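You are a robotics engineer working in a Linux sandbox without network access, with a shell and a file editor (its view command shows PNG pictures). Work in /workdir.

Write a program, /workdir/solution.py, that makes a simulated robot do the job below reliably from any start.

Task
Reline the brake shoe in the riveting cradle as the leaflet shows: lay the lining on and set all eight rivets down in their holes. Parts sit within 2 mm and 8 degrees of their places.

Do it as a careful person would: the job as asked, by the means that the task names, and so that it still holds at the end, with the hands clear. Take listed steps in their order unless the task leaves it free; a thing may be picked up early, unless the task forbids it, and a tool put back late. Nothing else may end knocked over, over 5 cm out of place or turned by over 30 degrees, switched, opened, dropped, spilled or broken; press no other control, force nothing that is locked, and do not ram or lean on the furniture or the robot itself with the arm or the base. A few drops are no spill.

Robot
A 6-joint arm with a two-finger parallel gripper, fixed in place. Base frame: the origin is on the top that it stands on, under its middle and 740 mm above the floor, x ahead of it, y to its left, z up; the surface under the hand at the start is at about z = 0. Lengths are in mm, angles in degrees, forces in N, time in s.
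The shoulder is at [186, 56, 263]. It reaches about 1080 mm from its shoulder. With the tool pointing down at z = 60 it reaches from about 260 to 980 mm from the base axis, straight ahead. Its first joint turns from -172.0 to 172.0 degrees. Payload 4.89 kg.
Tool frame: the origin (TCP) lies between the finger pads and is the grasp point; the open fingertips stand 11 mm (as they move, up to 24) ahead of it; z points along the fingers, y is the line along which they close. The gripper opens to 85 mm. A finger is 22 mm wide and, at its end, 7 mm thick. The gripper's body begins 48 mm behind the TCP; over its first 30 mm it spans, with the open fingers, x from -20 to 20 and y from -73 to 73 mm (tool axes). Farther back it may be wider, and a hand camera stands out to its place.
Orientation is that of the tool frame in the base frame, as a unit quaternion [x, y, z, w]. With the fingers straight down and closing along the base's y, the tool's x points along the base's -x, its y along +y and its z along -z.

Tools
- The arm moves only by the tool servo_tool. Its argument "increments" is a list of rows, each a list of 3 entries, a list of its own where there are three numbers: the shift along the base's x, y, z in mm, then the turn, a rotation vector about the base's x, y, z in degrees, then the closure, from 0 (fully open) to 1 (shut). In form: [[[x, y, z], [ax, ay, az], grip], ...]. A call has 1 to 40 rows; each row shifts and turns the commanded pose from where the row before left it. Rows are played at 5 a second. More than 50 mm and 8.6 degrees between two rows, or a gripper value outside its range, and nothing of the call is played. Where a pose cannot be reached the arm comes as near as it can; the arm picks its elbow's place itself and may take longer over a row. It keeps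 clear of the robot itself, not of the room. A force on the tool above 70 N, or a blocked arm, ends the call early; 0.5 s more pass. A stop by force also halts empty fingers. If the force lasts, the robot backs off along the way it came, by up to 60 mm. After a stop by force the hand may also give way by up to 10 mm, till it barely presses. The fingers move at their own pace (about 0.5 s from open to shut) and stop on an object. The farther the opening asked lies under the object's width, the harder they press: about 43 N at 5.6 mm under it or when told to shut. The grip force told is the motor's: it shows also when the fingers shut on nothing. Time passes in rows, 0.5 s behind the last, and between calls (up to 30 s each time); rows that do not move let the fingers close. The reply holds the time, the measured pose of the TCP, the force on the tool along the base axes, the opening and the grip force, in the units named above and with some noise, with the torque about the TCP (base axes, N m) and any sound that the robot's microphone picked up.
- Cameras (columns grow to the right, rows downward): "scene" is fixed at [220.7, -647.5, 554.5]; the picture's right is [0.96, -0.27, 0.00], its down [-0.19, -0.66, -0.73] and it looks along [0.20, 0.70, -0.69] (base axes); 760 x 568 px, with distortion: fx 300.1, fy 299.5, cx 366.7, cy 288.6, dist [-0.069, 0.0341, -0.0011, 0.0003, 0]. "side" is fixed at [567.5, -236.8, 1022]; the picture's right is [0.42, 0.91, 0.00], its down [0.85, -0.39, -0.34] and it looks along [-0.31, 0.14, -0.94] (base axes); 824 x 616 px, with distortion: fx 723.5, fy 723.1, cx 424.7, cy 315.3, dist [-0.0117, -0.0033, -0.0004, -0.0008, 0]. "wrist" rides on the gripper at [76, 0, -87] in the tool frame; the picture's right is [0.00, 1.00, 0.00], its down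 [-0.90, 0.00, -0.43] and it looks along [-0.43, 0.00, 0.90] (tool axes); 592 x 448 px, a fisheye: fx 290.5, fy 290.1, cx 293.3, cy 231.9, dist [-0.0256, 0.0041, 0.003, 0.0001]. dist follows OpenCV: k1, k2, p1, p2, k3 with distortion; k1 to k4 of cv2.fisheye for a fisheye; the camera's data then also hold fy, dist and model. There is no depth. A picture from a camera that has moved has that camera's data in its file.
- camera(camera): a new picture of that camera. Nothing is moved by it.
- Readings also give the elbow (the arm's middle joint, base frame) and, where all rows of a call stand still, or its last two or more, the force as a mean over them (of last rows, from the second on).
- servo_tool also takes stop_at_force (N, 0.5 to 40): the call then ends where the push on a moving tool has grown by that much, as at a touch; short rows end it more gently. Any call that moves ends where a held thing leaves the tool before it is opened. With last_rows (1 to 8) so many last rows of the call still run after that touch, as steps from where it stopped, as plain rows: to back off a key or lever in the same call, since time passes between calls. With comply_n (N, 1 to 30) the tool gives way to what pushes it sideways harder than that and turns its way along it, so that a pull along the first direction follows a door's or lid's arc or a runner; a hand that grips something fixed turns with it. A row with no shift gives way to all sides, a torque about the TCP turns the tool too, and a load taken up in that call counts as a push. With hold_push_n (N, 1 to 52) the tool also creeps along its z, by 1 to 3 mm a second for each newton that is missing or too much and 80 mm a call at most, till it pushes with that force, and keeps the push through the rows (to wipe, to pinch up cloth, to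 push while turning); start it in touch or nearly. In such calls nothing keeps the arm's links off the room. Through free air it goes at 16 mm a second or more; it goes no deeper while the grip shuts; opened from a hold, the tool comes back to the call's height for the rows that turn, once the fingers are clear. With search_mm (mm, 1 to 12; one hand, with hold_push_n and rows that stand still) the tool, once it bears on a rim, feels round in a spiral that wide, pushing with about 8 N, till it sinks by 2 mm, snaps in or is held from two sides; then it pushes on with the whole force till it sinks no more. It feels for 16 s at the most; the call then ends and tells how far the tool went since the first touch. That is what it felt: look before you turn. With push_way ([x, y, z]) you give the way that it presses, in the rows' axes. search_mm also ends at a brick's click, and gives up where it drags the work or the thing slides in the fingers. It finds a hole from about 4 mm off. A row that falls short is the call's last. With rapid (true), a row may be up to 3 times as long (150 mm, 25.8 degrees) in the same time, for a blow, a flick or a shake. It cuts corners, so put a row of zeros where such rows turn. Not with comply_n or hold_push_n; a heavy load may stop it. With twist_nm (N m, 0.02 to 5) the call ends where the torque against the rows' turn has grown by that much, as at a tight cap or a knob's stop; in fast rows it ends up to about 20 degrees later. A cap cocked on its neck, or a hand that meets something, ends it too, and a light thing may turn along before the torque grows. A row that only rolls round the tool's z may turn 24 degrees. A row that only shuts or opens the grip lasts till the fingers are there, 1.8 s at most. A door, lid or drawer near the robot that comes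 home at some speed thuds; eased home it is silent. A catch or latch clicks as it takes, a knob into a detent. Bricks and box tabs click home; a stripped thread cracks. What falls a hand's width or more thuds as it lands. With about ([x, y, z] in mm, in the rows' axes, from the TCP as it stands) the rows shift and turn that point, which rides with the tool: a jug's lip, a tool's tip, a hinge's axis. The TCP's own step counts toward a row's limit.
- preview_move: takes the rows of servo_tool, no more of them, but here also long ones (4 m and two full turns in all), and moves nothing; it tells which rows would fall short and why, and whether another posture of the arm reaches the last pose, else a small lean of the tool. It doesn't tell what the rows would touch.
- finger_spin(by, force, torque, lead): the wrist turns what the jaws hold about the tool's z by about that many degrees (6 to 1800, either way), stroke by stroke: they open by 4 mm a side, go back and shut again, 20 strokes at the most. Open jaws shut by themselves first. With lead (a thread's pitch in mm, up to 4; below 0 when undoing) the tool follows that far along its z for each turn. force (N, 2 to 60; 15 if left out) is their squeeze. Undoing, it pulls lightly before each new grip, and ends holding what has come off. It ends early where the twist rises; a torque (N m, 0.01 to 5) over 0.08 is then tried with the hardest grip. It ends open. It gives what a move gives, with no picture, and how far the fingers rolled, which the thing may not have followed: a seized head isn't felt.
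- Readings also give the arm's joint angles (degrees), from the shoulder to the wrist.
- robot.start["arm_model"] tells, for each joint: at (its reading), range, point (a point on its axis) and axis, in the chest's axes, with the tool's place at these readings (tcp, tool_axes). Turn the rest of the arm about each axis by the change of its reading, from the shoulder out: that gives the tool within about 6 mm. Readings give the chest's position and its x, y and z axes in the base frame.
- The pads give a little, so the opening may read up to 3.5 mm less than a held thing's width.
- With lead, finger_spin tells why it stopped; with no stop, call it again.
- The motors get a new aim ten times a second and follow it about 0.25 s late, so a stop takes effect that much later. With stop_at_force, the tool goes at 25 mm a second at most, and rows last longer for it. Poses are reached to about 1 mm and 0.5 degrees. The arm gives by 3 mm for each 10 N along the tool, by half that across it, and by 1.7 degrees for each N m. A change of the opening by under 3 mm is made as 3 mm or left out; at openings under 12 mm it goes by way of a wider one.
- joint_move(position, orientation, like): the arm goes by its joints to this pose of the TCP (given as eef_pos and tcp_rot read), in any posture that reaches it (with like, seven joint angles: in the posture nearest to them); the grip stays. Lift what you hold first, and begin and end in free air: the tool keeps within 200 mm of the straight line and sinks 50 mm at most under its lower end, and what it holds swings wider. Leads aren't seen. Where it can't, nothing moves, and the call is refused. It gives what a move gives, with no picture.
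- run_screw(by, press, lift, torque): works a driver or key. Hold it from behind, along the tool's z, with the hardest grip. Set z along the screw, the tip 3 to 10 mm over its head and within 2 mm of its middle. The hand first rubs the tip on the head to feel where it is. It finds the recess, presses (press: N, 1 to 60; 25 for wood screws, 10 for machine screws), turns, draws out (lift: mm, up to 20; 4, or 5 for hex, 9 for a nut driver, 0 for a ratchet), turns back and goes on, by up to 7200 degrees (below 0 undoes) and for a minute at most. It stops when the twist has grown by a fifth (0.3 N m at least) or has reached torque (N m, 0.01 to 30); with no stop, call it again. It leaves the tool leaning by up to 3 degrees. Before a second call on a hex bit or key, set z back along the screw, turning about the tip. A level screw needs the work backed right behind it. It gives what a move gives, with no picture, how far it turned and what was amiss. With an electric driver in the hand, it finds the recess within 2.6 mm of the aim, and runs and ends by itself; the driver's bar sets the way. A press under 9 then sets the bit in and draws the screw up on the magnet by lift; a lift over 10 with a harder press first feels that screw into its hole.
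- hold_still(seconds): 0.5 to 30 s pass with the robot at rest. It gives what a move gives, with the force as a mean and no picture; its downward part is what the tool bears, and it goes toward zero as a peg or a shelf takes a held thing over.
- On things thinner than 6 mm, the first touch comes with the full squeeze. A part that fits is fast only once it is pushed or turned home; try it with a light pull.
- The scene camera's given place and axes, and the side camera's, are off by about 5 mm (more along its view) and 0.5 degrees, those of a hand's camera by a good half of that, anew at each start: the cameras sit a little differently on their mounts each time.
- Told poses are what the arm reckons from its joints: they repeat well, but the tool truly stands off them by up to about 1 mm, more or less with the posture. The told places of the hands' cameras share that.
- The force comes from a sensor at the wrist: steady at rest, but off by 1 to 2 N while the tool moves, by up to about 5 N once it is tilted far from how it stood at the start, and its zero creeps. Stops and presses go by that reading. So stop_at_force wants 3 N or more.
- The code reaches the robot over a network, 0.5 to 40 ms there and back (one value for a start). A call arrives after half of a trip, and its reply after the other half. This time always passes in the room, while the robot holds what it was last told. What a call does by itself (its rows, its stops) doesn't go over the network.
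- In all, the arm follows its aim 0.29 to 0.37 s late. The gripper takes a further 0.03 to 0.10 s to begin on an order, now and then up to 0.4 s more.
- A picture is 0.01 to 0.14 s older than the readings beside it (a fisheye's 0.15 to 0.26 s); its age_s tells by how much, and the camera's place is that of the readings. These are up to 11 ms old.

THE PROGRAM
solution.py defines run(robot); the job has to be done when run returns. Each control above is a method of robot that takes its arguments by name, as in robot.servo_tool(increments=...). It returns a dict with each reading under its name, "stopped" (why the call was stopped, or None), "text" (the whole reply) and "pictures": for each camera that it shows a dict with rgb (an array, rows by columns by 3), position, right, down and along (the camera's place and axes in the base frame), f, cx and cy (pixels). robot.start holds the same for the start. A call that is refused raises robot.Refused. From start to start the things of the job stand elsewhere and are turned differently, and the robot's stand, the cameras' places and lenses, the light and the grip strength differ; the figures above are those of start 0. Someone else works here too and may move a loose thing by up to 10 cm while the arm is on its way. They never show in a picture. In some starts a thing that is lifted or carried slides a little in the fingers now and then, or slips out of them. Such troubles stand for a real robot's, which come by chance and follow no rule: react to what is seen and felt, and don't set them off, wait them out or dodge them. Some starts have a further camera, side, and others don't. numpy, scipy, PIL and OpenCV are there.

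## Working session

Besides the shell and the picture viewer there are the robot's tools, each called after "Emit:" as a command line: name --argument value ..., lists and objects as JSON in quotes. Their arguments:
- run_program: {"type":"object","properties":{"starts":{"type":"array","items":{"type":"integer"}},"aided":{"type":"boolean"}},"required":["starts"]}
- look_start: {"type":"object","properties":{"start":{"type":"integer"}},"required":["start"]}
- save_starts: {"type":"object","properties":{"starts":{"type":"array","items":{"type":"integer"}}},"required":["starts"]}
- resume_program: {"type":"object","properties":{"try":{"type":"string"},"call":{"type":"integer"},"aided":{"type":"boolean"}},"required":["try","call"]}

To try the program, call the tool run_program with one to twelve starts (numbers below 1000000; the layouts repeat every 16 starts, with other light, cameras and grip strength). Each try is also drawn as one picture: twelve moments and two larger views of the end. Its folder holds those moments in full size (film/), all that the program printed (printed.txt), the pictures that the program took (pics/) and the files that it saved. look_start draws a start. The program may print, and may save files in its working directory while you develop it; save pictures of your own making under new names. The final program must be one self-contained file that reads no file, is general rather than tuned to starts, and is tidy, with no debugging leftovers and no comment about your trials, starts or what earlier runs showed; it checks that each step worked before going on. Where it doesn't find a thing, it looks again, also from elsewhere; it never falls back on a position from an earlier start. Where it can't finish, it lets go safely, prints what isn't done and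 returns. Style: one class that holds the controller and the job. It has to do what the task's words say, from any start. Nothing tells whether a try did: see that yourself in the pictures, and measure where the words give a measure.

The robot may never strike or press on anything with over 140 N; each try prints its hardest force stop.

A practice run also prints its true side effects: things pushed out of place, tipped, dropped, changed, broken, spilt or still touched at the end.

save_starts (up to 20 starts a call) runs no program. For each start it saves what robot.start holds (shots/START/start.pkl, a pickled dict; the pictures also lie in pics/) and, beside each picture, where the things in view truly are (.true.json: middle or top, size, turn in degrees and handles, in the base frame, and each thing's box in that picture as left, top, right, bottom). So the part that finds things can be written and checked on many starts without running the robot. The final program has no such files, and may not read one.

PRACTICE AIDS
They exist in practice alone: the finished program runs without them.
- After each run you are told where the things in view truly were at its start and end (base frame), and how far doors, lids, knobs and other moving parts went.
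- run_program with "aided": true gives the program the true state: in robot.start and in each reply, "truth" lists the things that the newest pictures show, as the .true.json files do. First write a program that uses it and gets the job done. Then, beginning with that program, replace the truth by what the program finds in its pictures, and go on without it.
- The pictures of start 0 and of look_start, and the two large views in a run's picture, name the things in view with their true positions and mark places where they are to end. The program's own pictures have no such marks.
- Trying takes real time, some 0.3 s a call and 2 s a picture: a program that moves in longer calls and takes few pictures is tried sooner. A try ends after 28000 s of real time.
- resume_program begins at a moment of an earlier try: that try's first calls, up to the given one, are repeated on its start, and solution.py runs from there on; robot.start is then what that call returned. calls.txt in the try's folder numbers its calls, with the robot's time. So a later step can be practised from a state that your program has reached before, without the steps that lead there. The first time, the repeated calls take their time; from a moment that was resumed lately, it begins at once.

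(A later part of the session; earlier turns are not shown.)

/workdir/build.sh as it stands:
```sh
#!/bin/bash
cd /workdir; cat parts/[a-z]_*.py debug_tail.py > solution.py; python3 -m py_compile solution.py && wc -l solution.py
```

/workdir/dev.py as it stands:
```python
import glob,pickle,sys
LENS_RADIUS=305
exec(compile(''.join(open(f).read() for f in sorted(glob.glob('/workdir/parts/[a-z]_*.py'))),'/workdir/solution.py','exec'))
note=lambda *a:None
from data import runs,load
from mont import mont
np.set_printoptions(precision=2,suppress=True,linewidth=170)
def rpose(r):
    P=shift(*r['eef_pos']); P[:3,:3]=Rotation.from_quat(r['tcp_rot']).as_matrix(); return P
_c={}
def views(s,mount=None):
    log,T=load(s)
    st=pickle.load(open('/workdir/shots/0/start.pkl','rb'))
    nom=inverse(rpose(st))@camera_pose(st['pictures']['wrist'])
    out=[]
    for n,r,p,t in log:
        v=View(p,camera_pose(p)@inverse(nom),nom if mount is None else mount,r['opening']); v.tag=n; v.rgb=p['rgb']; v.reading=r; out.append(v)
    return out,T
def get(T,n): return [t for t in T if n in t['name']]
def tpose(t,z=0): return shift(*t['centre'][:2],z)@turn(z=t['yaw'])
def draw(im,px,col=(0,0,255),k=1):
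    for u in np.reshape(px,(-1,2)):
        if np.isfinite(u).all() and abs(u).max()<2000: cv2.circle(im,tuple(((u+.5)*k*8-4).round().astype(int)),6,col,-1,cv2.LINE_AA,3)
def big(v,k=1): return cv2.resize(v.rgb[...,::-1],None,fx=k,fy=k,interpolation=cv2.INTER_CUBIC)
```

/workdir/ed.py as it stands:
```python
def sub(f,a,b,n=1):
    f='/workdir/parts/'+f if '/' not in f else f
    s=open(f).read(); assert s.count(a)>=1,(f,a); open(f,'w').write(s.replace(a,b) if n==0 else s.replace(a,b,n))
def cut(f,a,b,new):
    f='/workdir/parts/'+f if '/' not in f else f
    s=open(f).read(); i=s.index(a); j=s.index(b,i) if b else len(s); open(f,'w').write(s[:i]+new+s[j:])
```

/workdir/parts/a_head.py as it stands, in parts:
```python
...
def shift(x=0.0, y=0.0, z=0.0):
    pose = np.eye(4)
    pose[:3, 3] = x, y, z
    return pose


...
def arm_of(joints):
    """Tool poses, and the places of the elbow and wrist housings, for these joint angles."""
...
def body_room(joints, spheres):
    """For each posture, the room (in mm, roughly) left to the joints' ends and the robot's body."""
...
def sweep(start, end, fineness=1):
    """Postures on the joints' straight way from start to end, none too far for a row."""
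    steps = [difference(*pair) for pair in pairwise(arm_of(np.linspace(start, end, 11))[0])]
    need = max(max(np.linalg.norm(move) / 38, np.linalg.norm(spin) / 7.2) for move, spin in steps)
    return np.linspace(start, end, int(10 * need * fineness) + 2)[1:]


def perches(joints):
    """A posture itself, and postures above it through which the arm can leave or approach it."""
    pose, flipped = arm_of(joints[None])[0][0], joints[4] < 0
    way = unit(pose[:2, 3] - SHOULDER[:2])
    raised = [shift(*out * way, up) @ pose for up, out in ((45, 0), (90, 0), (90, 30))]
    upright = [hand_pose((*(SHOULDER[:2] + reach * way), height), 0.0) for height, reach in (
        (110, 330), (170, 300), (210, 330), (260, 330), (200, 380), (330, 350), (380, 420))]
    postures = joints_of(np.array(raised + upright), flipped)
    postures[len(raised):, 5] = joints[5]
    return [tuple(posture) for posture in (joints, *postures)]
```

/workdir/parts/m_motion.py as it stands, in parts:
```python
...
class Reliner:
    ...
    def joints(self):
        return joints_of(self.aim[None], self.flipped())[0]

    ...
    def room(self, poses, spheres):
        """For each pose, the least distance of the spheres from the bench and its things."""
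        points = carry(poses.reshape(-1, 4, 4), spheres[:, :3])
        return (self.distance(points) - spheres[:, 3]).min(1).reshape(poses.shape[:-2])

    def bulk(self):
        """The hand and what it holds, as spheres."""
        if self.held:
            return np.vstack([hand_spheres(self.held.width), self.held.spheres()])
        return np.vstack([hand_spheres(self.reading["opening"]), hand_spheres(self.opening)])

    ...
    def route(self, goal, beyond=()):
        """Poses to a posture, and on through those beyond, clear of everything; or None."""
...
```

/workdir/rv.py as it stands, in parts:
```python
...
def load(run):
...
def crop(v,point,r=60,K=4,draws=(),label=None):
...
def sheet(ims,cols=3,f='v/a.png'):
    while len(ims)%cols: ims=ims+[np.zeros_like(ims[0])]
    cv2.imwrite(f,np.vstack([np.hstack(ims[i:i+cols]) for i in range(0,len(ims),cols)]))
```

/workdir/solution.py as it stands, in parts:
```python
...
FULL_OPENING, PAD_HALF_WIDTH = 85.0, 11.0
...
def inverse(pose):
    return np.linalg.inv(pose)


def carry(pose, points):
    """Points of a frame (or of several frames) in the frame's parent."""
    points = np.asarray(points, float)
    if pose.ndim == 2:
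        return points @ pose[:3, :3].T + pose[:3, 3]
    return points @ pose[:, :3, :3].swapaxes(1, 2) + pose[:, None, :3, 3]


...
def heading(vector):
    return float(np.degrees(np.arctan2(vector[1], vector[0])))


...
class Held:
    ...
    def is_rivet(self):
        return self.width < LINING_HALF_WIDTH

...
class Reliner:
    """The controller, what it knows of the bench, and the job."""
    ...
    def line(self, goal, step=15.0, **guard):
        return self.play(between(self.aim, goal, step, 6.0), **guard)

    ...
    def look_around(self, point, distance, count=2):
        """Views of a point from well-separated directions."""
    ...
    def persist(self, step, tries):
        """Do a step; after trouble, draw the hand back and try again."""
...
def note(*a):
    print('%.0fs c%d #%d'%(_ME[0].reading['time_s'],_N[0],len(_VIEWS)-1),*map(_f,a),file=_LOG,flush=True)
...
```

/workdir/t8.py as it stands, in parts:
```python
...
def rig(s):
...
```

```bash
cd /workdir && ./build.sh; sed -n 92,125p runs/022_start6/notes.txt | grep -v "refused" | cut -c1-160; cat fake.py | head -40; cat > t9.py <<'E'
from t8 import *
np.set_printoptions(precision=1,suppress=True)
V,mount,cradle,lining,leaflet,boards=pickle.load(open('runs/022_start6/views.pkl','rb'))
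me=rig(22); me.cradle,me.lining,me.leaflet,me.boards,me.rivets=cradle,lining,leaflet,boards,[]
P=shift(293.0, 13.8, 140.4); P[:3,:3]=Rotation.from_quat([0.607, 0.677, 0.318, -0.269]).as_matrix()
me.aim=P; me.flipped=lambda:True; me.opening=22; me.reading['opening']=22
j=me.joints(); print(j)
S=me.bulk()
for o in perches(j):
    o=np.array(o); sw=sweep(j,o+1e-6,3); ps,_,w,_=arm_of(sw)
    print(o,me.room(ps,S).min().round(1),body_room(sw,S).min().round(1))
E
python3 t9.py
```

```text
1767 solution.py
254s c183 #41 TROUBLE the arm finds no free way
254s c183 #41 TROUBLE the arm finds no free way
254s c183 #41 flip
308s c194 #44 rivets ((0.83 (212 -212 21) 1.00) (0.74 (322 -312 33) 1.00))
308s c194 #44 flip
321s c199 #45 pick [211.9 -212.4 21.0] match 0.67 [-0.6 0.5 0.0] [0.0 0.0 0.0] cost 11.43 lean 0.00 hold 0.00 [-85.3 16.2 132.2 -31.7 -90.0 74.7] False 25.00
333s c206 #46 held 0.54 [1.6 -0.0 1.1] [0.6 1.8 -0.0] cost 6.95 lean 27.47 [1.6 18.9 124.8 -37.1 -117.5 116.8]
333s c206 #46    true slide [1.3 -0.1 0.5] err [0.6 -0.0 0.6]
"""the controller against a kinematic stand-in, with true places"""
import glob,pickle,json
open('/tmp/all.py','w').write(''.join(open(f).read() for f in sorted(glob.glob('/workdir/parts/[a-z]_*.py')))); exec(compile(open('/tmp/all.py').read(),'/tmp/all.py','exec'))
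np.set_printoptions(precision=1,suppress=True,linewidth=170)
def note(*a): pass
ST=pickle.load(open('/workdir/shots/0/start.pkl','rb'))
class Fake:
    Refused=KeyError
    def __init__(s): s.start=dict(ST); s.P=None; s.rows=0
    def preview_move(s,increments): return dict(text='ok')
    def servo_tool(s,increments,**k):
        for m,r,g in increments:
            s.P[:3,:3]=turn(*r)[:3,:3]@s.P[:3,:3]; s.P[:3,3]+=m; s.rows+=1
        return dict(eef_pos=s.P[:3,3].tolist(),tcp_rot=Rotation.from_matrix(s.P[:3,:3]).as_quat(),stopped=None,opening=max(85*(1-g),16),force=[0,0,0])
def truth(s):
    T={}
    for f in glob.glob(f'/workdir/shots/{s}/pics/*.true.json'):
        d=json.load(open(f)); d=d if isinstance(d,list) else d['things']
        for t in d: T[(t['name'],tuple(t.get('centre',t.get('middle'))))]=t
    return list(T.values())
def world(s):
    from data import load
    T=load(s)[1]
    r=Fake(); me=Reliner(r); r.P=me.aim.copy()
    g=lambda n:[t for t in T if t['name'].endswith(n)]
    P=lambda t,z=0:shift(*t['centre'][:2],z)@turn(z=t['yaw'])
    me.cradle=P(g('cradle')[0],98)
    if me.cradle[:2,1]@(me.cradle[:2,3]-SHOULDER[:2])<0: me.cradle=me.cradle@turn(z=180)
    me.lining=me.cradle@shift(z=11); me.loose_lining=P(g('lining')[0],52)
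    lf=g('leaflet')[0]; me.leaflet=P(lf)@shift(y=-101)
    me.boards=[(P(g('rivet board')[0]),RIVET_BOARD_HALF,BUSHES),(P(g('lining board')[0]),LINING_BOARD_HALF,())]
    me.truth=g('rivet')
    for t in me.truth:
        if t['tilt']<30: me.rivets.append(Rivet(shift(*t['centre'][:2],t['foot_top_z'][1]),.9))
    return me
def put(me,P): me.aim=P.copy(); me.robot.P=P.copy()
def note_truth(*a): pass
[ -64.8   35.   133.8  -57.1  -70.  -169.6]
[ -64.8   35.   133.8  -57.1  -70.  -169.6] 28.9 -7.7
[ -64.8   26.9  134.1  -65.   -70.  -169.6] 40.2 -24.9
[ -64.8   19.1  133.5  -73.4  -70.  -169.6] 40.1 -66.9
[ -58.9   21.2  129.1  -74.   -65.8 -165.1] 38.0 -69.9
[ -20.6   21.6  119.7  -38.7  -90.  -169.6] -15.0 -6.0
[ -23.1   11.2  122.   -46.9  -90.  -169.6] 9.2 -6.2
[ -20.6   11.2  114.3  -54.5  -90.  -169.6] 14.0 -4.7
[ -20.6    7.4  110.4  -62.3  -90.  -169.6] 21.4 -11.3
[ -17.3   18.4  106.5  -55.1  -90.  -169.6] 3.4 -3.3
[ -19.1    6.5  100.3  -73.2  -90.  -169.6] 23.5 -66.0
[ -15.2   14.9   82.6  -82.4  -90.  -169.6] 18.3 -112.1
```

```bash
cd /workdir && python3 - <<'E'
from ed import *
sub('parts/a_head.py',"""    return [tuple(posture) for posture in (joints, *postures)]""","""    reared = [joints - (0, angle, 0, 0, 0, 0) for angle in (10, 20)]
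    return [tuple(posture) for posture in (joints, *postures, *reared)]""")
E
./build.sh; cat >> t9.py <<'E'
for g in ([-86.2,15.9,132.5,-31.5,-90.0,-106.2],[-86.2,15.9,132.5,-31.5,-90.0,73.8],[-69.3,29.8,106.2,-44.0,-90.0,-119.3]):
    r=me.route(np.array(g)); print(None if r is None else len(r))
E
python3 t9.py | tail -5
```

```text
1768 solution.py
[ -64.8   25.   133.8  -57.1  -70.  -169.6] 31.4 -7.7
[ -64.8   15.   133.8  -57.1  -70.  -169.6] 31.5 -7.7
21
45
17
```

```bash
cd /workdir && python3 summ.py 22 700
```

```text
start0  L:0.3 off[1.1 -0.1 0.1 -0.3 -0.1 -0.3] f s0d16:0.3 s1d15:0.3 s2d16:0.4 s3d16:-0.3 s4d16:0.3 s5d16:-0.5 f s6d16:0.5 s7d16:-0.2 | 268s cpu19
start3  f L:8.0,0.3 off[-1.9 0.8 0.3 -0.3 -0.1 0.0] f f s0d16:5.8,9.0,0.4 s1d16:7.1,9.2,4.5,6.7,8.6,7.5,8.1,7.8,6.1 <c112#20 a rivet does not go into its hole> s1d15:0.4 s2d16:0.9 s3d16:3.4,6.5,7.0,6.9,6.5,6.8,6.7,8.2,6.6 <c174#30 a rivet does not go into its hole> s3d16:-0.4 <c192#35 a rivet lies where the fingers cannot take> s4d15:4.5,6.3,6.7,6.8,3.6,7.7,2.8 again#40:other PRESS0.9 <c237#42 the part is not between the fingers> s5d15:5.8,5.8,-0.6 f s6d15:0.7 again#55:seated s7d16:0.6 | 459s cpu40
start5  L:8.2,0.5 off[-1.0 1.5 0.1 -0.4 -0.1 -0.1] f s0d16:-0.0 s1d16:0.4 s2d16:0.3 s3d16:0.5 s4d16:0.2 s5d16:-0.4 f s6d16:6.7,8.0,6.5,7.1,0.9 s7d15:6.9,6.1,8.4,8.2,6.7,8.1,8.1,-0.8 | 335s cpu21
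start6  L:7.0,0.1 off[-1.8 1.3 0.1 0.0 -0.1 -0.1] f <c67#16 the part is not between the fingers> s0d16:0.0 s1d16:0.8 [#27 held 0.60 [1.7 -0.0 1.2][-1.6 1.2 -0.0]] s2d16:6.9,-0.2 s3d16:-0.4 [#34 held 0.00 [-0.1 0.0 -0.1][-0.1 -0.0 0.0]] ASIDE <c156#34 a rivet had to be put down again> s4d15:0.0rrrrrrrrrrrrrr <c183#41 the arm finds no free way>rrrrrrrrrrrrrr <c183#41 the arm finds no free way>rrrrrrrrrrrrrr <c183#41 the arm finds no free way>rrrrr f f [#46 held 0.54 [1.6 -0.0 1.1][0.6 1.8 -0.0]] s5d16:0.9 f s6d16:0.1 [#56 held 0.63 [-1.9 -0.1 -1.3][0.9 2.5 -0.0]] s7d14:7.1,8.5,6.7,8.7,8.7,8.6,8.6,8.8,7.0 <c272#57 a rivet does not go into its hole> s7d14:0.4 | 450s cpu165
start9  L:6.9,-0.2 off[-0.3 0.9 0.2 -0.3 -0.3 -0.0] f s0d16:7.1,8.5,0.5 s1d15:0.9 s2d16:0.3 s3d16:0.1 s4d16:-0.0 s5d16:0.0 f s6d14:0.3 s7d15:0.3 again#44:seated | 296s cpu21
start10  L:6.8,-0.0 off[-2.1 1.0 0.3 -0.2 0.2 -0.0] f s0d16:0.7 s1d16:0.2 s2d16:0.7 s3d16:0.3 s4d16:0.3 s5d16:0.0 f s6d16:0.3 s7d16:0.7 again#43:seated | 295s cpu29
start11  L:5.2 <c29#6 the arm fell short of its aim> L:7.1,-0.5 off[-0.9 0.3 0.0 0.1 0.2 0.0] f s0d16:0.3r s1d15:0.3 s2d16:0.2 s3d16:0.4 s4d16:0.7 s5d16:0.5 <c165#35 the part is not between the fingers> s6d16:7.5,0.3 s7d15:0.0 | 338s cpu23
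start12  L:4.7,-0.3 off[-1.3 2.1 -0.3 -0.2 -0.0 0.3] f s0d16:0.1 s1d16:0.7 s2d16:0.1 s3d16:0.5 s4d16:0.3 s5d16:0.1 f s6d16:0.1 s7d16:0.4 | 279s cpu19
start13  f L:0.0 off[-0.2 0.9 0.2 -0.0 0.2 -0.1] f f s0d16:-0.2rr s1d15:0.2 s2d16:-0.2 <c117#25 the part is not between the fingers> s3d16:-0.2 <c142#31 the arm finds no free way> s4d16:0.3 s5d16:0.3 <c181#40 the arm finds no free way> s6d16:0.5 <c210#47 the fingers met something on the way to a > <c225#51 the fingers met something on the way to a > ASIDE <c252#57 a rivet had to be put down again> s7d15:0.1 | 466s cpu72
start14  f L:4.5,-0.9 off[-0.7 1.1 0.1 -0.6 -0.1 -0.5] f s0d16:0.3 f s1d15:0.4 s2d16:0.2 s3d16:0.2 s4d16:-0.2 s5d16:0.3 s6d16:-0.7 s7d16:0.1 | 292s cpu20
start15  L:6.8,-0.0 off[-1.8 -0.6 -0.3 -0.3 -0.1 -0.1] f s0d16:3.5,0.2 s1d16:3.1,6.4,7.3,3.1,3.9,-0.3 s2d16:0.0 s3d16:0.6 s4d16:0.8 s5d16:0.4 f s6d15:0.2 <c185#38 a rivet is not as it was seen> s7d13:0.2 | 318s cpu23
start16  L:0.4 off[0.1 0.1 0.1 -0.3 -0.1 0.1] f s0d16:6.3,7.4,0.1 s1d15:-0.3 s2d16:0.4 s3d16:1.2 s4d16:4.2,7.6,-0.4 s5d16:0.5 f s6d16:0.2 s7d16:0.3 | 287s cpu21
```

```bash
cd /workdir && for d in runs/*; do [ -f $d/notes.txt ] && grep -H "slipped\|left the tool\|no longer where" $d/notes.txt | cut -c6-150; done | head -40; echo; ls runs | sed 's/.*start//' | sort -n | uniq -c | tr '\n' ' '; echo; grep -h "in hand" runs/0{15,16,17,18,19,20,21,22}_*/notes.txt | cut -d' ' -f6- | awk '{gsub(/[\[\]]/,""); m=0; for(i=1;i<=6;i++){v=$i<0?-$i:$i; if(v>m)m=v}; if(m>2.5)print}'
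```

```text
016_start16/notes.txt:79s c66 #16 TROUBLE a part slipped out of the fingers
016_start16/notes.txt:79s c66 #16 stopped: stopped in row 9: the held thing left the tool; the commanded pose is  | open 0.00 at (317.50 -231.20 
016_start16/notes.txt:380s c312 #72 TROUBLE a part slipped out of the fingers
016_start16/notes.txt:404s c334 #77 TROUBLE a part slipped out of the fingers
019_start0/notes.txt:160s c113 #25 TROUBLE a part slipped out of the fingers
019_start0/notes.txt:160s c113 #25 stopped: stopped in row 9: the held thing left the tool; the commanded pose is  | open 0.00 at (325.20 -112.70
019_start0/notes.txt:228s c167 #33 TROUBLE a part slipped out of the fingers
019_start0/notes.txt:228s c167 #33 stopped: stopped in row 18: the held thing left the tool; the commanded pose is | open 0.00 at (283.80 166.20 
019_start0/notes.txt:361s c264 #49 TROUBLE a part slipped out of the fingers
019_start0/notes.txt:361s c264 #49 stopped: stopped in row 6: the held thing left the tool; the commanded pose is  | open 0.00 at (348.80 -350.80
019_start5/notes.txt:446s c306 #51 TROUBLE a part slipped out of the fingers
019_start5/notes.txt:446s c306 #51 stopped: stopped in row 6: the held thing left the tool; the commanded pose is  | open 0.00 at (296.10 253.60 

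      7 0       1 1       1 2       2 3       1 4       2 5       2 6       1 7       1 8       4 9       2 10       2 11       1 12       1 13       1 14       1 15      11 16       1 17       1 18       2 19       2 20       1 21       1 22       1 23       1 24       1 25       1 26       2 27       1 28       1 29       1 30       1 43 
0.4 -0.0 -0.1 -0.0 -3.0 -0.0
0.4 -0.0 -0.2 0.0 -3.1 0.0
0.3 -0.0 -0.1 0.0 -3.0 0.0
0.3 0.0 -0.1 -0.0 -3.0 0.0
0.3 0.0 0.1 -0.1 -3.2 0.3
-0.2 -0.0 3.0 -0.0 0.6 0.1
0.3 0.0 -0.1 0.2 -2.8 -0.1
0.4 0.0 -0.3 -0.2 -3.7 0.1
0.4 -0.0 -0.1 -0.5 -2.9 -0.0
0.4 -0.0 -0.1 0.0 -3.0 -0.1
0.7 -0.1 0.7 -2.9 -7.5 0.7
0.4 -0.0 -0.0 -0.2 -3.0 -0.0
0.3 -0.0 -0.0 -0.1 -2.7 -0.1
0.4 0.0 -0.1 0.2 -3.0 0.1
0.5 -0.0 -0.1 -1.0 -5.3 0.4
0.3 0.0 -0.0 -0.2 -3.6 0.4
0.4 -0.0 -0.3 0.2 -2.8 0.1
1.3 -0.0 -0.1 -0.3 -3.4 0.1
-1.0 -0.1 6.2 0.3 6.1 0.1
0.5 -0.1 3.9 -0.2 0.8 -0.1
0.2 -0.0 5.1 -0.2 0.7 -0.0
-0.4 0.0 6.4 0.1 -0.6 -0.0
```

```bash
cd /workdir && cat > exp/e7.py <<'E'

# lining dropped on its way
_play3=Reliner.play; _ST={'n':0}
def _play4(self,poses,*a,**k):
    if self.held and not self.held.is_rivet() and not _ST['n'] and len(poses)>6 and np.linalg.norm(poses[-1][:2,3]-self.aim[:2,3])>100:
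        _ST['n']=1
        f=np.random.default_rng(int(abs(self.robot.start['eef_pos'][0]*77+self.robot.start['pictures']['wrist']['f']*1000))).uniform(.15,1.05)
        P=np.array(poses); s=np.cumsum(np.linalg.norm(np.diff(np.r_[self.aim[None],P][:,:3,3],axis=0),axis=1))
        n=max(1,int((s<=f*s[-1]).sum())); _play3(self,P[:n],rest=0)
        L=self.aim@self.held.pose; note('DROP',f,carry(inverse(self.cradle),L[:3,3]),heading((inverse(self.cradle)@L)[:3,0]))
        held=self.held; self.held=None; self.opening=70.; _play3(self,[self.aim],rest=3); self.opening=0.
        self.held=held
        return _play3(self,[self.aim],rest=3)
    return _play3(self,poses,*a,**k)
Reliner.play=_play4
def _truth_lining(self):
    T=_VIEWS[-1][4]
    for t in T or []:
        if t['name'].endswith('lining'): note('TRUE',{k:t[k] for k in t if k in('centre','yaw','tilt','foot_top_z')})
E
cat > exp/e7a.py <<'E'
def _run(self):
    self.persist(self.get_bearings,3)
    try: self.persist(self.place_lining,1)
    except Trouble: pass
    self.opening=FULL_OPENING
    p=self.doubts[-1].copy(); p[2]=60
    self.line(shift(z=60)@self.aim)
    self.look_around(p,280,3); _truth_lining(self)
Reliner.run=_run
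E
./build.sh; cat exp/e7.py exp/e7a.py >> solution.py
```

```text
1768 solution.py
```

Emit:
run_program --starts '[0,1,2,3,4,5,6,7,8,9,10,11]' --aided true

```text
start 0: the program ran to its end; ended at 47 s after 37 calls; force stops 0; side effects: none; picture: runs/023_start0/film.png
truly, at the start (base frame, mm): new brake lining middle [286.0, 213.0, 32.0], turned -98.0 degrees; brass rivet middle [225.0, -30.0, 10.0], turned -107.0 degrees; brass rivet middle [396.0, -188.0, 10.0], turned 53.0 degrees; brass rivet middle [281.0, -229.0, 22.0], turned -98.0 degrees; brass rivet middle [348.0, -305.0, 22.0], turned -90.0 degrees; brass rivet middle [167.0, -301.0, 10.0], turned -59.0 degrees; brass rivet middle [348.0, -351.0, 22.0], turned -90.0 degrees; brass rivet middle [252.0, -377.0, 22.0], turned -80.0 degrees; brass rivet middle [427.0, -420.0, 22.0], turned 135.0 degrees; rivet board middle [343.0, -328.0, 10.0], turned -90.0 degrees
truly, at the end (base frame, mm): new brake lining middle [341.0, 108.0, 22.0], turned -160.0 degrees; brass rivet middle [225.0, -30.0, 10.0], turned -107.0 degrees; brass rivet middle [396.0, -188.0, 10.0], turned 53.0 degrees; brass rivet middle [281.0, -229.0, 22.0], turned -98.0 degrees; brass rivet middle [348.0, -305.0, 22.0], turned -90.0 degrees; brass rivet middle [167.0, -301.0, 10.0], turned -59.0 degrees; brass rivet middle [348.0, -351.0, 22.0], turned -90.0 degrees; brass rivet middle [252.0, -377.0, 22.0], turned -80.0 degrees; brass rivet middle [427.0, -420.0, 22.0], turned 135.0 degrees; lining board middle [306.0, 210.0, 6.0], turned -98.0 degrees; riveting cradle middle [310.0, -75.0, 49.0], turned -90.0 degrees; relining leaflet middle [571.0, -56.0, 133.0], turned -92.0 degrees; beige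 shorts middle [178.0, 529.0, 36.0], its own corners (two of the hem, then the upper outer ends) [[128.0, 541.0, 1.0], [133.0, 424.0, 1.0], [244.0, 411.0, 4.0], [266.0, 560.0, 2.0]], the middle of its top edge [198.0, 454.0, 1.0], 17% lying open

start 1: the program ran to its end; ended at 58 s after 39 calls; force stops 0; side effects: none; picture: runs/023_start1/film.png
truly, at the start (base frame, mm): new brake lining middle [305.0, 244.0, 32.0], turned -83.0 degrees; brass rivet middle [225.0, -244.0, 22.0], turned -47.0 degrees; brass rivet middle [419.0, 35.0, 10.0], turned -69.0 degrees; brass rivet middle [260.0, -400.0, 22.0], turned -161.0 degrees; brass rivet middle [330.0, -275.0, 22.0], turned -81.0 degrees; brass rivet middle [209.0, -93.0, 10.0], turned 3.0 degrees; brass rivet middle [337.0, -320.0, 22.0], turned -81.0 degrees; brass rivet middle [185.0, -226.0, 10.0], turned 51.0 degrees; brass rivet middle [375.0, -288.0, 22.0], turned -79.0 degrees; lining board middle [325.0, 246.0, 6.0], turned -83.0 degrees; relining leaflet middle [569.0, -15.0, 133.0], turned -93.0 degrees; riveting cradle middle [310.0, -25.0, 49.0], turned -90.0 degrees
truly, at the end (base frame, mm): new brake lining middle [339.0, 105.0, 43.0], turned -70.0 degrees; brass rivet middle [225.0, -244.0, 22.0], turned -47.0 degrees; brass rivet middle [419.0, 35.0, 10.0], turned -69.0 degrees; brass rivet middle [260.0, -400.0, 22.0], turned -161.0 degrees; brass rivet middle [330.0, -275.0, 22.0], turned -81.0 degrees; brass rivet middle [209.0, -93.0, 10.0], turned 3.0 degrees; brass rivet middle [337.0, -320.0, 22.0], turned -81.0 degrees; brass rivet middle [185.0, -226.0, 10.0], turned 51.0 degrees; brass rivet middle [375.0, -288.0, 22.0], turned -79.0 degrees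; riveting cradle middle [310.0, -25.0, 49.0], turned -90.0 degrees; lining board middle [325.0, 246.0, 6.0], turned -83.0 degrees; relining leaflet middle [569.0, -15.0, 133.0], turned -93.0 degrees; rivet board middle [329.0, -298.0, 10.0], turned -81.0 degrees

start 2: the program ran to its end; ended at 50 s after 37 calls; force stops 0; side effects: none; picture: runs/023_start2/film.png
truly, at the start (base frame, mm): new brake lining middle [301.0, 198.0, 32.0], turned -88.0 degrees; brass rivet middle [212.0, -173.0, 10.0], turned -42.0 degrees; brass rivet middle [419.0, -26.0, 10.0], turned -26.0 degrees; brass rivet middle [169.0, -348.0, 10.0], turned -131.0 degrees; brass rivet middle [328.0, -327.0, 22.0], turned -86.0 degrees; brass rivet middle [259.0, -469.0, 10.0], turned -105.0 degrees; brass rivet middle [332.0, -373.0, 22.0], turned -86.0 degrees; brass rivet middle [238.0, -395.0, 22.0], turned 20.0 degrees; brass rivet middle [393.0, -188.0, 10.0], turned -117.0 degrees; relining leaflet middle [560.0, -48.0, 133.0], turned -90.0 degrees; rivet board middle [325.0, -350.0, 10.0], turned -86.0 degrees
truly, at the end (base frame, mm): new brake lining middle [353.0, 94.0, 32.0], turned -163.0 degrees; brass rivet middle [212.0, -173.0, 10.0], turned -42.0 degrees; brass rivet middle [419.0, -26.0, 10.0], turned -26.0 degrees; brass rivet middle [169.0, -348.0, 10.0], turned -131.0 degrees; brass rivet middle [328.0, -327.0, 22.0], turned -86.0 degrees; brass rivet middle [259.0, -469.0, 10.0], turned -105.0 degrees; brass rivet middle [332.0, -373.0, 22.0], turned -86.0 degrees; brass rivet middle [238.0, -395.0, 22.0], turned 20.0 degrees; brass rivet middle [393.0, -188.0, 10.0], turned -117.0 degrees; lining board middle [321.0, 199.0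, 6.0], turned -88.0 degrees; riveting cradle middle [310.0, -75.0, 49.0], turned -90.0 degrees; relining leaflet middle [560.0, -48.0, 133.0], turned -90.0 degrees; beige shorts middle [178.0, 529.0, 36.0], its own corners (two of the hem, then the upper outer ends) [[128.0, 541.0, 1.0], [133.0, 424.0, 1.0], [244.0, 411.0, 4.0], [266.0, 560.0, 2.0]], the middle of its top edge [198.0, 454.0, 1.0], 17% lying open

start 3: the program ran to its end; ended at 52 s after 39 calls; force stops 0; side effects: none; picture: runs/023_start3/film.png
truly, at the start (base frame, mm): new brake lining middle [293.0, 307.0, 32.0], turned -98.0 degrees; brass rivet middle [256.0, -127.0, 6.0], turned 170.0 degrees; brass rivet middle [392.0, 155.0, 10.0], turned -168.0 degrees; brass rivet middle [224.0, -53.0, 10.0], turned 32.0 degrees; brass rivet middle [332.0, -217.0, 22.0], turned -90.0 degrees; brass rivet middle [168.0, -317.0, 10.0], turned 104.0 degrees; brass rivet middle [332.0, -263.0, 22.0], turned -90.0 degrees; brass rivet middle [252.0, -345.0, 10.0], turned -135.0 degrees; brass rivet middle [409.0, -174.0, 22.0], turned 101.0 degrees; relining leaflet middle [552.0, 62.0, 133.0], turned -89.0 degrees; riveting cradle middle [310.0, 25.0, 49.0], turned -90.0 degrees; rivet board middle [327.0, -240.0, 10.0], turned -90.0 degrees
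truly, at the end (base frame, mm): new brake lining middle [323.0, 240.0, 34.0], turned -97.0 degrees; brass rivet middle [256.0, -127.0, 6.0], turned 170.0 degrees; brass rivet middle [392.0, 155.0, 10.0], turned -168.0 degrees; brass rivet middle [224.0, -53.0, 10.0], turned 32.0 degrees; brass rivet middle [332.0, -217.0, 22.0], turned -90.0 degrees; brass rivet middle [168.0, -317.0, 10.0], turned 104.0 degrees; brass rivet middle [332.0, -263.0, 22.0], turned -90.0 degrees; brass rivet middle [252.0, -345.0, 10.0], turned -135.0 degrees; brass rivet middle [409.0, -174.0, 22.0], turned 101.0 degrees; riveting cradle middle [310.0, 25.0, 49.0], turned -90.0 degrees; relining leaflet middle [552.0, 62.0, 133.0], turned -89.0 degrees; lining board middle [312.0, 304.0, 6.0], turned -98.0 degrees; rivet board middle [327.0, -240.0, 10.0], turned -90.0 degrees

start 4: the program ran to its end; ended at 58 s after 39 calls; force stops 0; side effects: none; picture: runs/023_start4/film.png
truly, at the start (base frame, mm): new brake lining middle [288.0, 291.0, 32.0], turned -91.0 degrees; brass rivet middle [263.0, -330.0, 22.0], turned 175.0 degrees; brass rivet middle [399.0, -258.0, 22.0], turned 79.0 degrees; brass rivet middle [183.0, -297.0, 10.0], turned 118.0 degrees; brass rivet middle [342.0, -212.0, 22.0], turned -93.0 degrees; brass rivet middle [190.0, -222.0, 10.0], turned -162.0 degrees; brass rivet middle [340.0, -258.0, 22.0], turned -93.0 degrees; brass rivet middle [292.0, -378.0, 10.0], turned -53.0 degrees; brass rivet middle [414.0, -350.0, 6.0], turned 8.0 degrees; relining leaflet middle [562.0, 49.0, 133.0], turned -88.0 degrees; riveting cradle middle [310.0, 25.0, 49.0], turned -90.0 degrees
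truly, at the end (base frame, mm): new brake lining middle [316.0, 49.0, 99.0], turned -87.0 degrees; brass rivet middle [263.0, -330.0, 22.0], turned 175.0 degrees; brass rivet middle [399.0, -258.0, 22.0], turned 79.0 degrees; brass rivet middle [183.0, -297.0, 10.0], turned 118.0 degrees; brass rivet middle [342.0, -212.0, 22.0], turned -93.0 degrees; brass rivet middle [190.0, -222.0, 10.0], turned -162.0 degrees; brass rivet middle [340.0, -258.0, 22.0], turned -93.0 degrees; brass rivet middle [292.0, -378.0, 10.0], turned -53.0 degrees; brass rivet middle [414.0, -350.0, 6.0], turned 8.0 degrees; riveting cradle middle [310.0, 25.0, 49.0], turned -90.0 degrees; relining leaflet middle [562.0, 49.0, 133.0], turned -88.0 degrees; lining board middle [307.0, 290.0, 6.0], turned -91.0 degrees; rivet board middle [336.0, -235.0, 10.0], turned -93.0 degrees

start 5: the program ran to its end; ended at 41 s after 33 calls; force stops 0; side effects: none; picture: runs/023_start5/film.png
truly, at the start (base frame, mm): new brake lining middle [294.0, 209.0, 32.0], turned -91.0 degrees; brass rivet middle [212.0, -205.0, 10.0], turned -178.0 degrees; brass rivet middle [403.0, -9.0, 10.0], turned 104.0 degrees; brass rivet middle [238.0, -446.0, 6.0], turned 68.0 degrees; brass rivet middle [320.0, -312.0, 22.0], turned -90.0 degrees; brass rivet middle [286.0, -293.0, 22.0], turned 132.0 degrees; brass rivet middle [320.0, -358.0, 22.0], turned -90.0 degrees; brass rivet middle [179.0, -419.0, 10.0], turned 23.0 degrees; brass rivet middle [347.0, -442.0, 10.0], turned 125.0 degrees; rivet board middle [315.0, -335.0, 10.0], turned -90.0 degrees
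truly, at the end (base frame, mm): new brake lining middle [296.0, 211.0, 32.0], turned -94.0 degrees; brass rivet middle [212.0, -205.0, 10.0], turned -178.0 degrees; brass rivet middle [403.0, -9.0, 10.0], turned 104.0 degrees; brass rivet middle [238.0, -446.0, 6.0], turned 68.0 degrees; brass rivet middle [320.0, -312.0, 22.0], turned -90.0 degrees; brass rivet middle [286.0, -293.0, 22.0], turned 132.0 degrees; brass rivet middle [320.0, -358.0, 22.0], turned -90.0 degrees; brass rivet middle [179.0, -419.0, 10.0], turned 23.0 degrees; brass rivet middle [347.0, -442.0, 10.0], turned 125.0 degrees; lining board middle [314.0, 209.0, 6.0], turned -91.0 degrees; riveting cradle middle [310.0, -75.0, 49.0], turned -90.0 degrees; beige shorts middle [178.0, 529.0, 36.0], its own corners (two of the hem, then the upper outer ends) [[128.0, 541.0, 1.0], [133.0, 424.0, 1.0], [244.0, 411.0, 4.0], [266.0, 560.0, 2.0]], the middle of its top edge [198.0, 454.0, 1.0], 17% lying open; relining leaflet middle [575.0, -107.0, 133.0], turned -91.0 degrees

start 6: the program ran to its end; ended at 48 s after 37 calls; force stops 0; side effects: none; picture: runs/023_start6/film.png
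truly, at the start (base frame, mm): new brake lining middle [299.0, 197.0, 32.0], turned -90.0 degrees; brass rivet middle [224.0, -109.0, 10.0], turned 146.0 degrees; brass rivet middle [406.0, -443.0, 10.0], turned -170.0 degrees; brass rivet middle [210.0, -212.0, 10.0], turned 100.0 degrees; brass rivet middle [320.0, -312.0, 22.0], turned -90.0 degrees; brass rivet middle [304.0, -230.0, 10.0], turned -151.0 degrees; brass rivet middle [320.0, -358.0, 22.0], turned -90.0 degrees; brass rivet middle [303.0, -430.0, 22.0], turned -108.0 degrees; brass rivet middle [404.0, -158.0, 10.0], turned 147.0 degrees; relining leaflet middle [570.0, -42.0, 133.0], turned -93.0 degrees; lining board middle [319.0, 197.0, 6.0], turned -90.0 degrees; riveting cradle middle [310.0, -75.0, 49.0], turned -90.0 degrees
truly, at the end (base frame, mm): new brake lining middle [337.0, 75.0, 29.0], turned 180.0 degrees; brass rivet middle [224.0, -109.0, 10.0], turned 146.0 degrees; brass rivet middle [406.0, -443.0, 10.0], turned -170.0 degrees; brass rivet middle [210.0, -212.0, 10.0], turned 100.0 degrees; brass rivet middle [320.0, -312.0, 22.0], turned -90.0 degrees; brass rivet middle [304.0, -230.0, 10.0], turned -151.0 degrees; brass rivet middle [320.0, -358.0, 22.0], turned -90.0 degrees; brass rivet middle [303.0, -430.0, 22.0], turned -108.0 degrees; brass rivet middle [404.0, -158.0, 10.0], turned 147.0 degrees; lining board middle [319.0, 197.0, 6.0], turned -90.0 degrees; riveting cradle middle [310.0, -75.0, 49.0], turned -90.0 degrees; relining leaflet middle [570.0, -42.0, 133.0], turned -93.0 degrees; beige shorts middle [178.0, 529.0, 36.0], its own corners (two of the hem, then the upper outer ends) [[128.0, 541.0, 1.0], [133.0, 424.0, 1.0], [244.0, 411.0, 4.0],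 [266.0, 560.0, 2.0]], the middle of its top edge [198.0, 454.0, 1.0], 17% lying open

start 7: the program ran to its end; ended at 69 s after 41 calls; force stops 0; side effects: none; picture: runs/023_start7/film.png
truly, at the start (base frame, mm): new brake lining middle [295.0, 285.0, 32.0], turned -90.0 degrees; brass rivet middle [272.0, -127.0, 10.0], turned 100.0 degrees; brass rivet middle [400.0, -289.0, 22.0], turned 125.0 degrees; brass rivet middle [225.0, -319.0, 22.0], turned 106.0 degrees; brass rivet middle [320.0, -212.0, 22.0], turned -90.0 degrees; brass rivet middle [192.0, -290.0, 10.0], turned 15.0 degrees; brass rivet middle [320.0, -258.0, 22.0], turned -90.0 degrees; brass rivet middle [217.0, -216.0, 22.0], turned -145.0 degrees; brass rivet middle [394.0, -18.0, 10.0], turned 151.0 degrees; relining leaflet middle [557.0, 12.0, 133.0], turned -84.0 degrees; riveting cradle middle [310.0, 25.0, 49.0], turned -90.0 degrees; lining board middle [315.0, 285.0, 6.0], turned -90.0 degrees
truly, at the end (base frame, mm): new brake lining middle [294.0, 286.0, 32.0], turned -90.0 degrees; brass rivet middle [272.0, -127.0, 10.0], turned 100.0 degrees; brass rivet middle [400.0, -289.0, 22.0], turned 125.0 degrees; brass rivet middle [225.0, -319.0, 22.0], turned 106.0 degrees; brass rivet middle [320.0, -212.0, 22.0], turned -90.0 degrees; brass rivet middle [192.0, -290.0, 10.0], turned 15.0 degrees; brass rivet middle [320.0, -258.0, 22.0], turned -90.0 degrees; brass rivet middle [217.0, -216.0, 22.0], turned -145.0 degrees; brass rivet middle [394.0, -18.0, 10.0], turned 151.0 degrees; lining board middle [315.0, 285.0, 6.0], turned -90.0 degrees; riveting cradle middle [310.0, 25.0, 49.0], turned -90.0 degrees; relining leaflet middle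 [557.0, 12.0, 133.0], turned -84.0 degrees; beige shorts middle [178.0, 629.0, 36.0], its own corners (two of the hem, then the upper outer ends) [[128.0, 641.0, 1.0], [133.0, 524.0, 1.0], [244.0, 511.0, 4.0], [266.0, 660.0, 2.0]], the middle of its top edge [198.0, 554.0, 1.0], 17% lying open

start 8: the program ran to its end; ended at 50 s after 37 calls; force stops 0; side effects: none; picture: runs/023_start8/film.png
truly, at the start (base frame, mm): new brake lining middle [300.0, 189.0, 32.0], turned -95.0 degrees; brass rivet middle [202.0, -404.0, 6.0], turned -90.0 degrees; brass rivet middle [341.0, -240.0, 22.0], turned 78.0 degrees; brass rivet middle [239.0, -457.0, 10.0], turned -71.0 degrees; brass rivet middle [320.0, -312.0, 22.0], turned -90.0 degrees; brass rivet middle [192.0, -454.0, 10.0], turned -143.0 degrees; brass rivet middle [320.0, -358.0, 22.0], turned -90.0 degrees; brass rivet middle [299.0, -466.0, 10.0], turned 95.0 degrees; brass rivet middle [391.0, -229.0, 10.0], turned 128.0 degrees; rivet board middle [315.0, -335.0, 10.0], turned -90.0 degrees; riveting cradle middle [310.0, -75.0, 49.0], turned -90.0 degrees
truly, at the end (base frame, mm): new brake lining middle [362.0, -37.0, 70.0], turned 131.0 degrees; brass rivet middle [202.0, -404.0, 6.0], turned -90.0 degrees; brass rivet middle [341.0, -240.0, 22.0], turned 78.0 degrees; brass rivet middle [239.0, -457.0, 10.0], turned -71.0 degrees; brass rivet middle [320.0, -312.0, 22.0], turned -90.0 degrees; brass rivet middle [192.0, -454.0, 10.0], turned -143.0 degrees; brass rivet middle [320.0, -358.0, 22.0], turned -90.0 degrees; brass rivet middle [299.0, -466.0, 10.0], turned 95.0 degrees; brass rivet middle [391.0, -229.0, 10.0], turned 128.0 degrees; riveting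 cradle middle [310.0, -75.0, 49.0], turned -90.0 degrees; relining leaflet middle [563.0, -41.0, 133.0], turned -93.0 degrees; lining board middle [320.0, 187.0, 6.0], turned -95.0 degrees; rivet board middle [315.0, -335.0, 10.0], turned -90.0 degrees

start 9: the program ran to its end; ended at 50 s after 37 calls; force stops 0; side effects: none; picture: runs/023_start9/film.png
truly, at the start (base frame, mm): new brake lining middle [291.0, 202.0, 32.0], turned -90.0 degrees; brass rivet middle [205.0, -390.0, 6.0], turned 109.0 degrees; brass rivet middle [379.0, -256.0, 22.0], turned 47.0 degrees; brass rivet middle [296.0, -412.0, 22.0], turned 161.0 degrees; brass rivet middle [314.0, -319.0, 22.0], turned -81.0 degrees; brass rivet middle [215.0, -199.0, 10.0], turned 29.0 degrees; brass rivet middle [321.0, -364.0, 22.0], turned -81.0 degrees; brass rivet middle [211.0, -89.0, 10.0], turned -59.0 degrees; brass rivet middle [402.0, -333.0, 22.0], turned -132.0 degrees; rivet board middle [312.0, -342.0, 10.0], turned -81.0 degrees
truly, at the end (base frame, mm): new brake lining middle [344.0, -46.0, 78.0], turned 132.0 degrees; brass rivet middle [205.0, -390.0, 6.0], turned 109.0 degrees; brass rivet middle [379.0, -256.0, 22.0], turned 47.0 degrees; brass rivet middle [296.0, -412.0, 22.0], turned 161.0 degrees; brass rivet middle [314.0, -319.0, 22.0], turned -81.0 degrees; brass rivet middle [215.0, -199.0, 10.0], turned 29.0 degrees; brass rivet middle [321.0, -364.0, 22.0], turned -81.0 degrees; brass rivet middle [211.0, -89.0, 10.0], turned -59.0 degrees; brass rivet middle [402.0, -333.0, 22.0], turned -132.0 degrees; riveting cradle middle [310.0, -75.0, 49.0], turned -90.0 degrees; relining leaflet middle [556.0, -38.0, 133.0], turned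 -93.0 degrees; lining board middle [311.0, 202.0, 6.0], turned -90.0 degrees; rivet board middle [312.0, -342.0, 10.0], turned -81.0 degrees

start 10: the program ran to its end; ended at 46 s after 37 calls; force stops 0; side effects: none; picture: runs/023_start10/film.png
truly, at the start (base frame, mm): new brake lining middle [299.0, 195.0, 32.0], turned -99.0 degrees; brass rivet middle [304.0, -232.0, 10.0], turned -24.0 degrees; brass rivet middle [412.0, -146.0, 10.0], turned -179.0 degrees; brass rivet middle [202.0, -478.0, 10.0], turned 174.0 degrees; brass rivet middle [340.0, -317.0, 22.0], turned -87.0 degrees; brass rivet middle [180.0, -394.0, 10.0], turned -39.0 degrees; brass rivet middle [342.0, -363.0, 22.0], turned -87.0 degrees; brass rivet middle [232.0, -179.0, 10.0], turned -124.0 degrees; brass rivet middle [373.0, -444.0, 10.0], turned -180.0 degrees; rivet board middle [336.0, -340.0, 10.0], turned -87.0 degrees; relining leaflet middle [572.0, -101.0, 133.0], turned -90.0 degrees; riveting cradle middle [310.0, -75.0, 49.0], turned -90.0 degrees
truly, at the end (base frame, mm): new brake lining middle [292.0, 194.0, 32.0], turned -105.0 degrees; brass rivet middle [304.0, -232.0, 10.0], turned -24.0 degrees; brass rivet middle [412.0, -146.0, 10.0], turned -179.0 degrees; brass rivet middle [202.0, -478.0, 10.0], turned 174.0 degrees; brass rivet middle [340.0, -317.0, 22.0], turned -87.0 degrees; brass rivet middle [180.0, -394.0, 10.0], turned -39.0 degrees; brass rivet middle [342.0, -363.0, 22.0], turned -87.0 degrees; brass rivet middle [232.0, -179.0, 10.0], turned -124.0 degrees; brass rivet middle [373.0, -444.0, 10.0], turned -180.0 degrees; lining board middle [319.0, 192.0, 6.0], turned -99.0 degrees; riveting cradle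 middle [310.0, -75.0, 49.0], turned -90.0 degrees; relining leaflet middle [572.0, -101.0, 133.0], turned -90.0 degrees

start 11: the program ran to its end; ended at 46 s after 37 calls; force stops 0; side effects: none; picture: runs/023_start11/film.png
truly, at the start (base frame, mm): new brake lining middle [53.0, 356.0, 32.0], turned -45.0 degrees; brass rivet middle [195.0, 109.0, 10.0], turned 122.0 degrees; brass rivet middle [576.0, -66.0, 10.0], turned 143.0 degrees; brass rivet middle [532.0, -102.0, 22.0], turned -16.0 degrees; brass rivet middle [474.0, 14.0, 22.0], turned -41.0 degrees; brass rivet middle [433.0, -72.0, 22.0], turned -133.0 degrees; brass rivet middle [508.0, -16.0, 22.0], turned -41.0 degrees; brass rivet middle [460.0, -124.0, 10.0], turned -52.0 degrees; brass rivet middle [505.0, 111.0, 22.0], turned -52.0 degrees; rivet board middle [488.0, -4.0, 10.0], turned -41.0 degrees
truly, at the end (base frame, mm): new brake lining middle [195.0, 252.0, 72.0], turned -34.0 degrees; brass rivet middle [195.0, 109.0, 10.0], turned 122.0 degrees; brass rivet middle [576.0, -66.0, 10.0], turned 143.0 degrees; brass rivet middle [532.0, -102.0, 22.0], turned -16.0 degrees; brass rivet middle [474.0, 14.0, 22.0], turned -41.0 degrees; brass rivet middle [433.0, -72.0, 22.0], turned -133.0 degrees; brass rivet middle [508.0, -16.0, 22.0], turned -41.0 degrees; brass rivet middle [460.0, -124.0, 10.0], turned -52.0 degrees; brass rivet middle [505.0, 111.0, 22.0], turned -52.0 degrees; relining leaflet middle [435.0, 384.0, 133.0], turned -45.0 degrees; riveting cradle middle [272.0, 166.0, 49.0], turned -45.0 degrees; lining board middle [67.0, 371.0, 6.0], turned -45.0 degrees
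```

```bash
cd /workdir && for s in 0 1 2 3 4 5 6 7 8 9 10 11; do echo $s $(grep -h "DROP\|TRUE" runs/023_start$s/notes.txt | cut -d' ' -f4- | tr '\n' ' '); done | cut -c1-200; cat > t9.py <<'E'
from rv import *
ims=[]
for s in (0,1,2,3,4,6,8,9,11):
    V,st=load('023_start%d'%s); v=V[len(V)-3]
    t=[t for t in v.truth if t['name'].endswith('lining')][0]
    ims.append(crop(v,t['centre'],120,2,label=s))
sheet(ims)
E
python3 t9.py
```

```text
0 DROP 0.33 [-187.4 25.2 26.3] 114.49 TRUE {'centre': [341.0, 108.0, 22.0], 'yaw': -160.0, 'tilt': 5, 'foot_top_z': [0.0, 45.0]}
1 DROP 0.72 [-105.5 33.2 60.9] 2.98 TRUE {'centre': [339.0, 105.0, 43.0], 'yaw': -70.0, 'tilt': 86, 'foot_top_z': [12.0, 74.0]}
2 DROP 0.64 [-123.2 24.0 52.1] 83.23 TRUE {'centre': [353.0, 94.0, 32.0], 'yaw': -163.0, 'tilt': 180, 'foot_top_z': [12.0, 52.0]}
3 DROP 0.44 [-218.4 15.2 73.4] -6.55 TRUE {'centre': [323.0, 240.0, 34.0], 'yaw': -97.0, 'tilt': 1, 'foot_top_z': [12.0, 56.0]}
4 DROP 0.95 [-22.1 10.2 50.1] -0.14 TRUE {'centre': [316.0, 49.0, 99.0], 'yaw': -87.0, 'tilt': 2, 'foot_top_z': [76.0, 123.0]}
5 TRUE {'centre': [296.0, 211.0, 32.0], 'yaw': -94.0, 'tilt': 0, 'foot_top_z': [12.0, 52.0]}
6 DROP 0.66 [-116.5 24.6 52.0] 78.53 TRUE {'centre': [337.0, 75.0, 29.0], 'yaw': 180.0, 'tilt': 159, 'foot_top_z': [0.0, 58.0]}
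7 DROP 0.25 [-261.6 -14.1 79.0] -0.08 TRUE {'centre': [294.0, 286.0, 32.0], 'yaw': -90.0, 'tilt': 0, 'foot_top_z': [12.0, 52.0]}
8 DROP 0.94 [-19.2 7.8 47.0] 13.92 TRUE {'centre': [362.0, -37.0, 70.0], 'yaw': 131.0, 'tilt': 35, 'foot_top_z': [0.0, 140.0]}
9 DROP 0.91 [-30.9 11.5 47.6] 21.45 TRUE {'centre': [344.0, -46.0, 78.0], 'yaw': 132.0, 'tilt': 48, 'foot_top_z': [0.0, 155.0]}
10 DROP 0.24 [-264.6 -17.9 59.3] 164.44 TRUE {'centre': [292.0, 194.0, 32.0], 'yaw': -105.0, 'tilt': 0, 'foot_top_z': [12.0, 52.0]}
11 DROP 0.90 [-48.8 18.1 54.1] -179.99 TRUE {'centre': [195.0, 252.0, 72.0], 'yaw': -34.0, 'tilt': 27, 'foot_top_z': [12.0, 132.0]}
```

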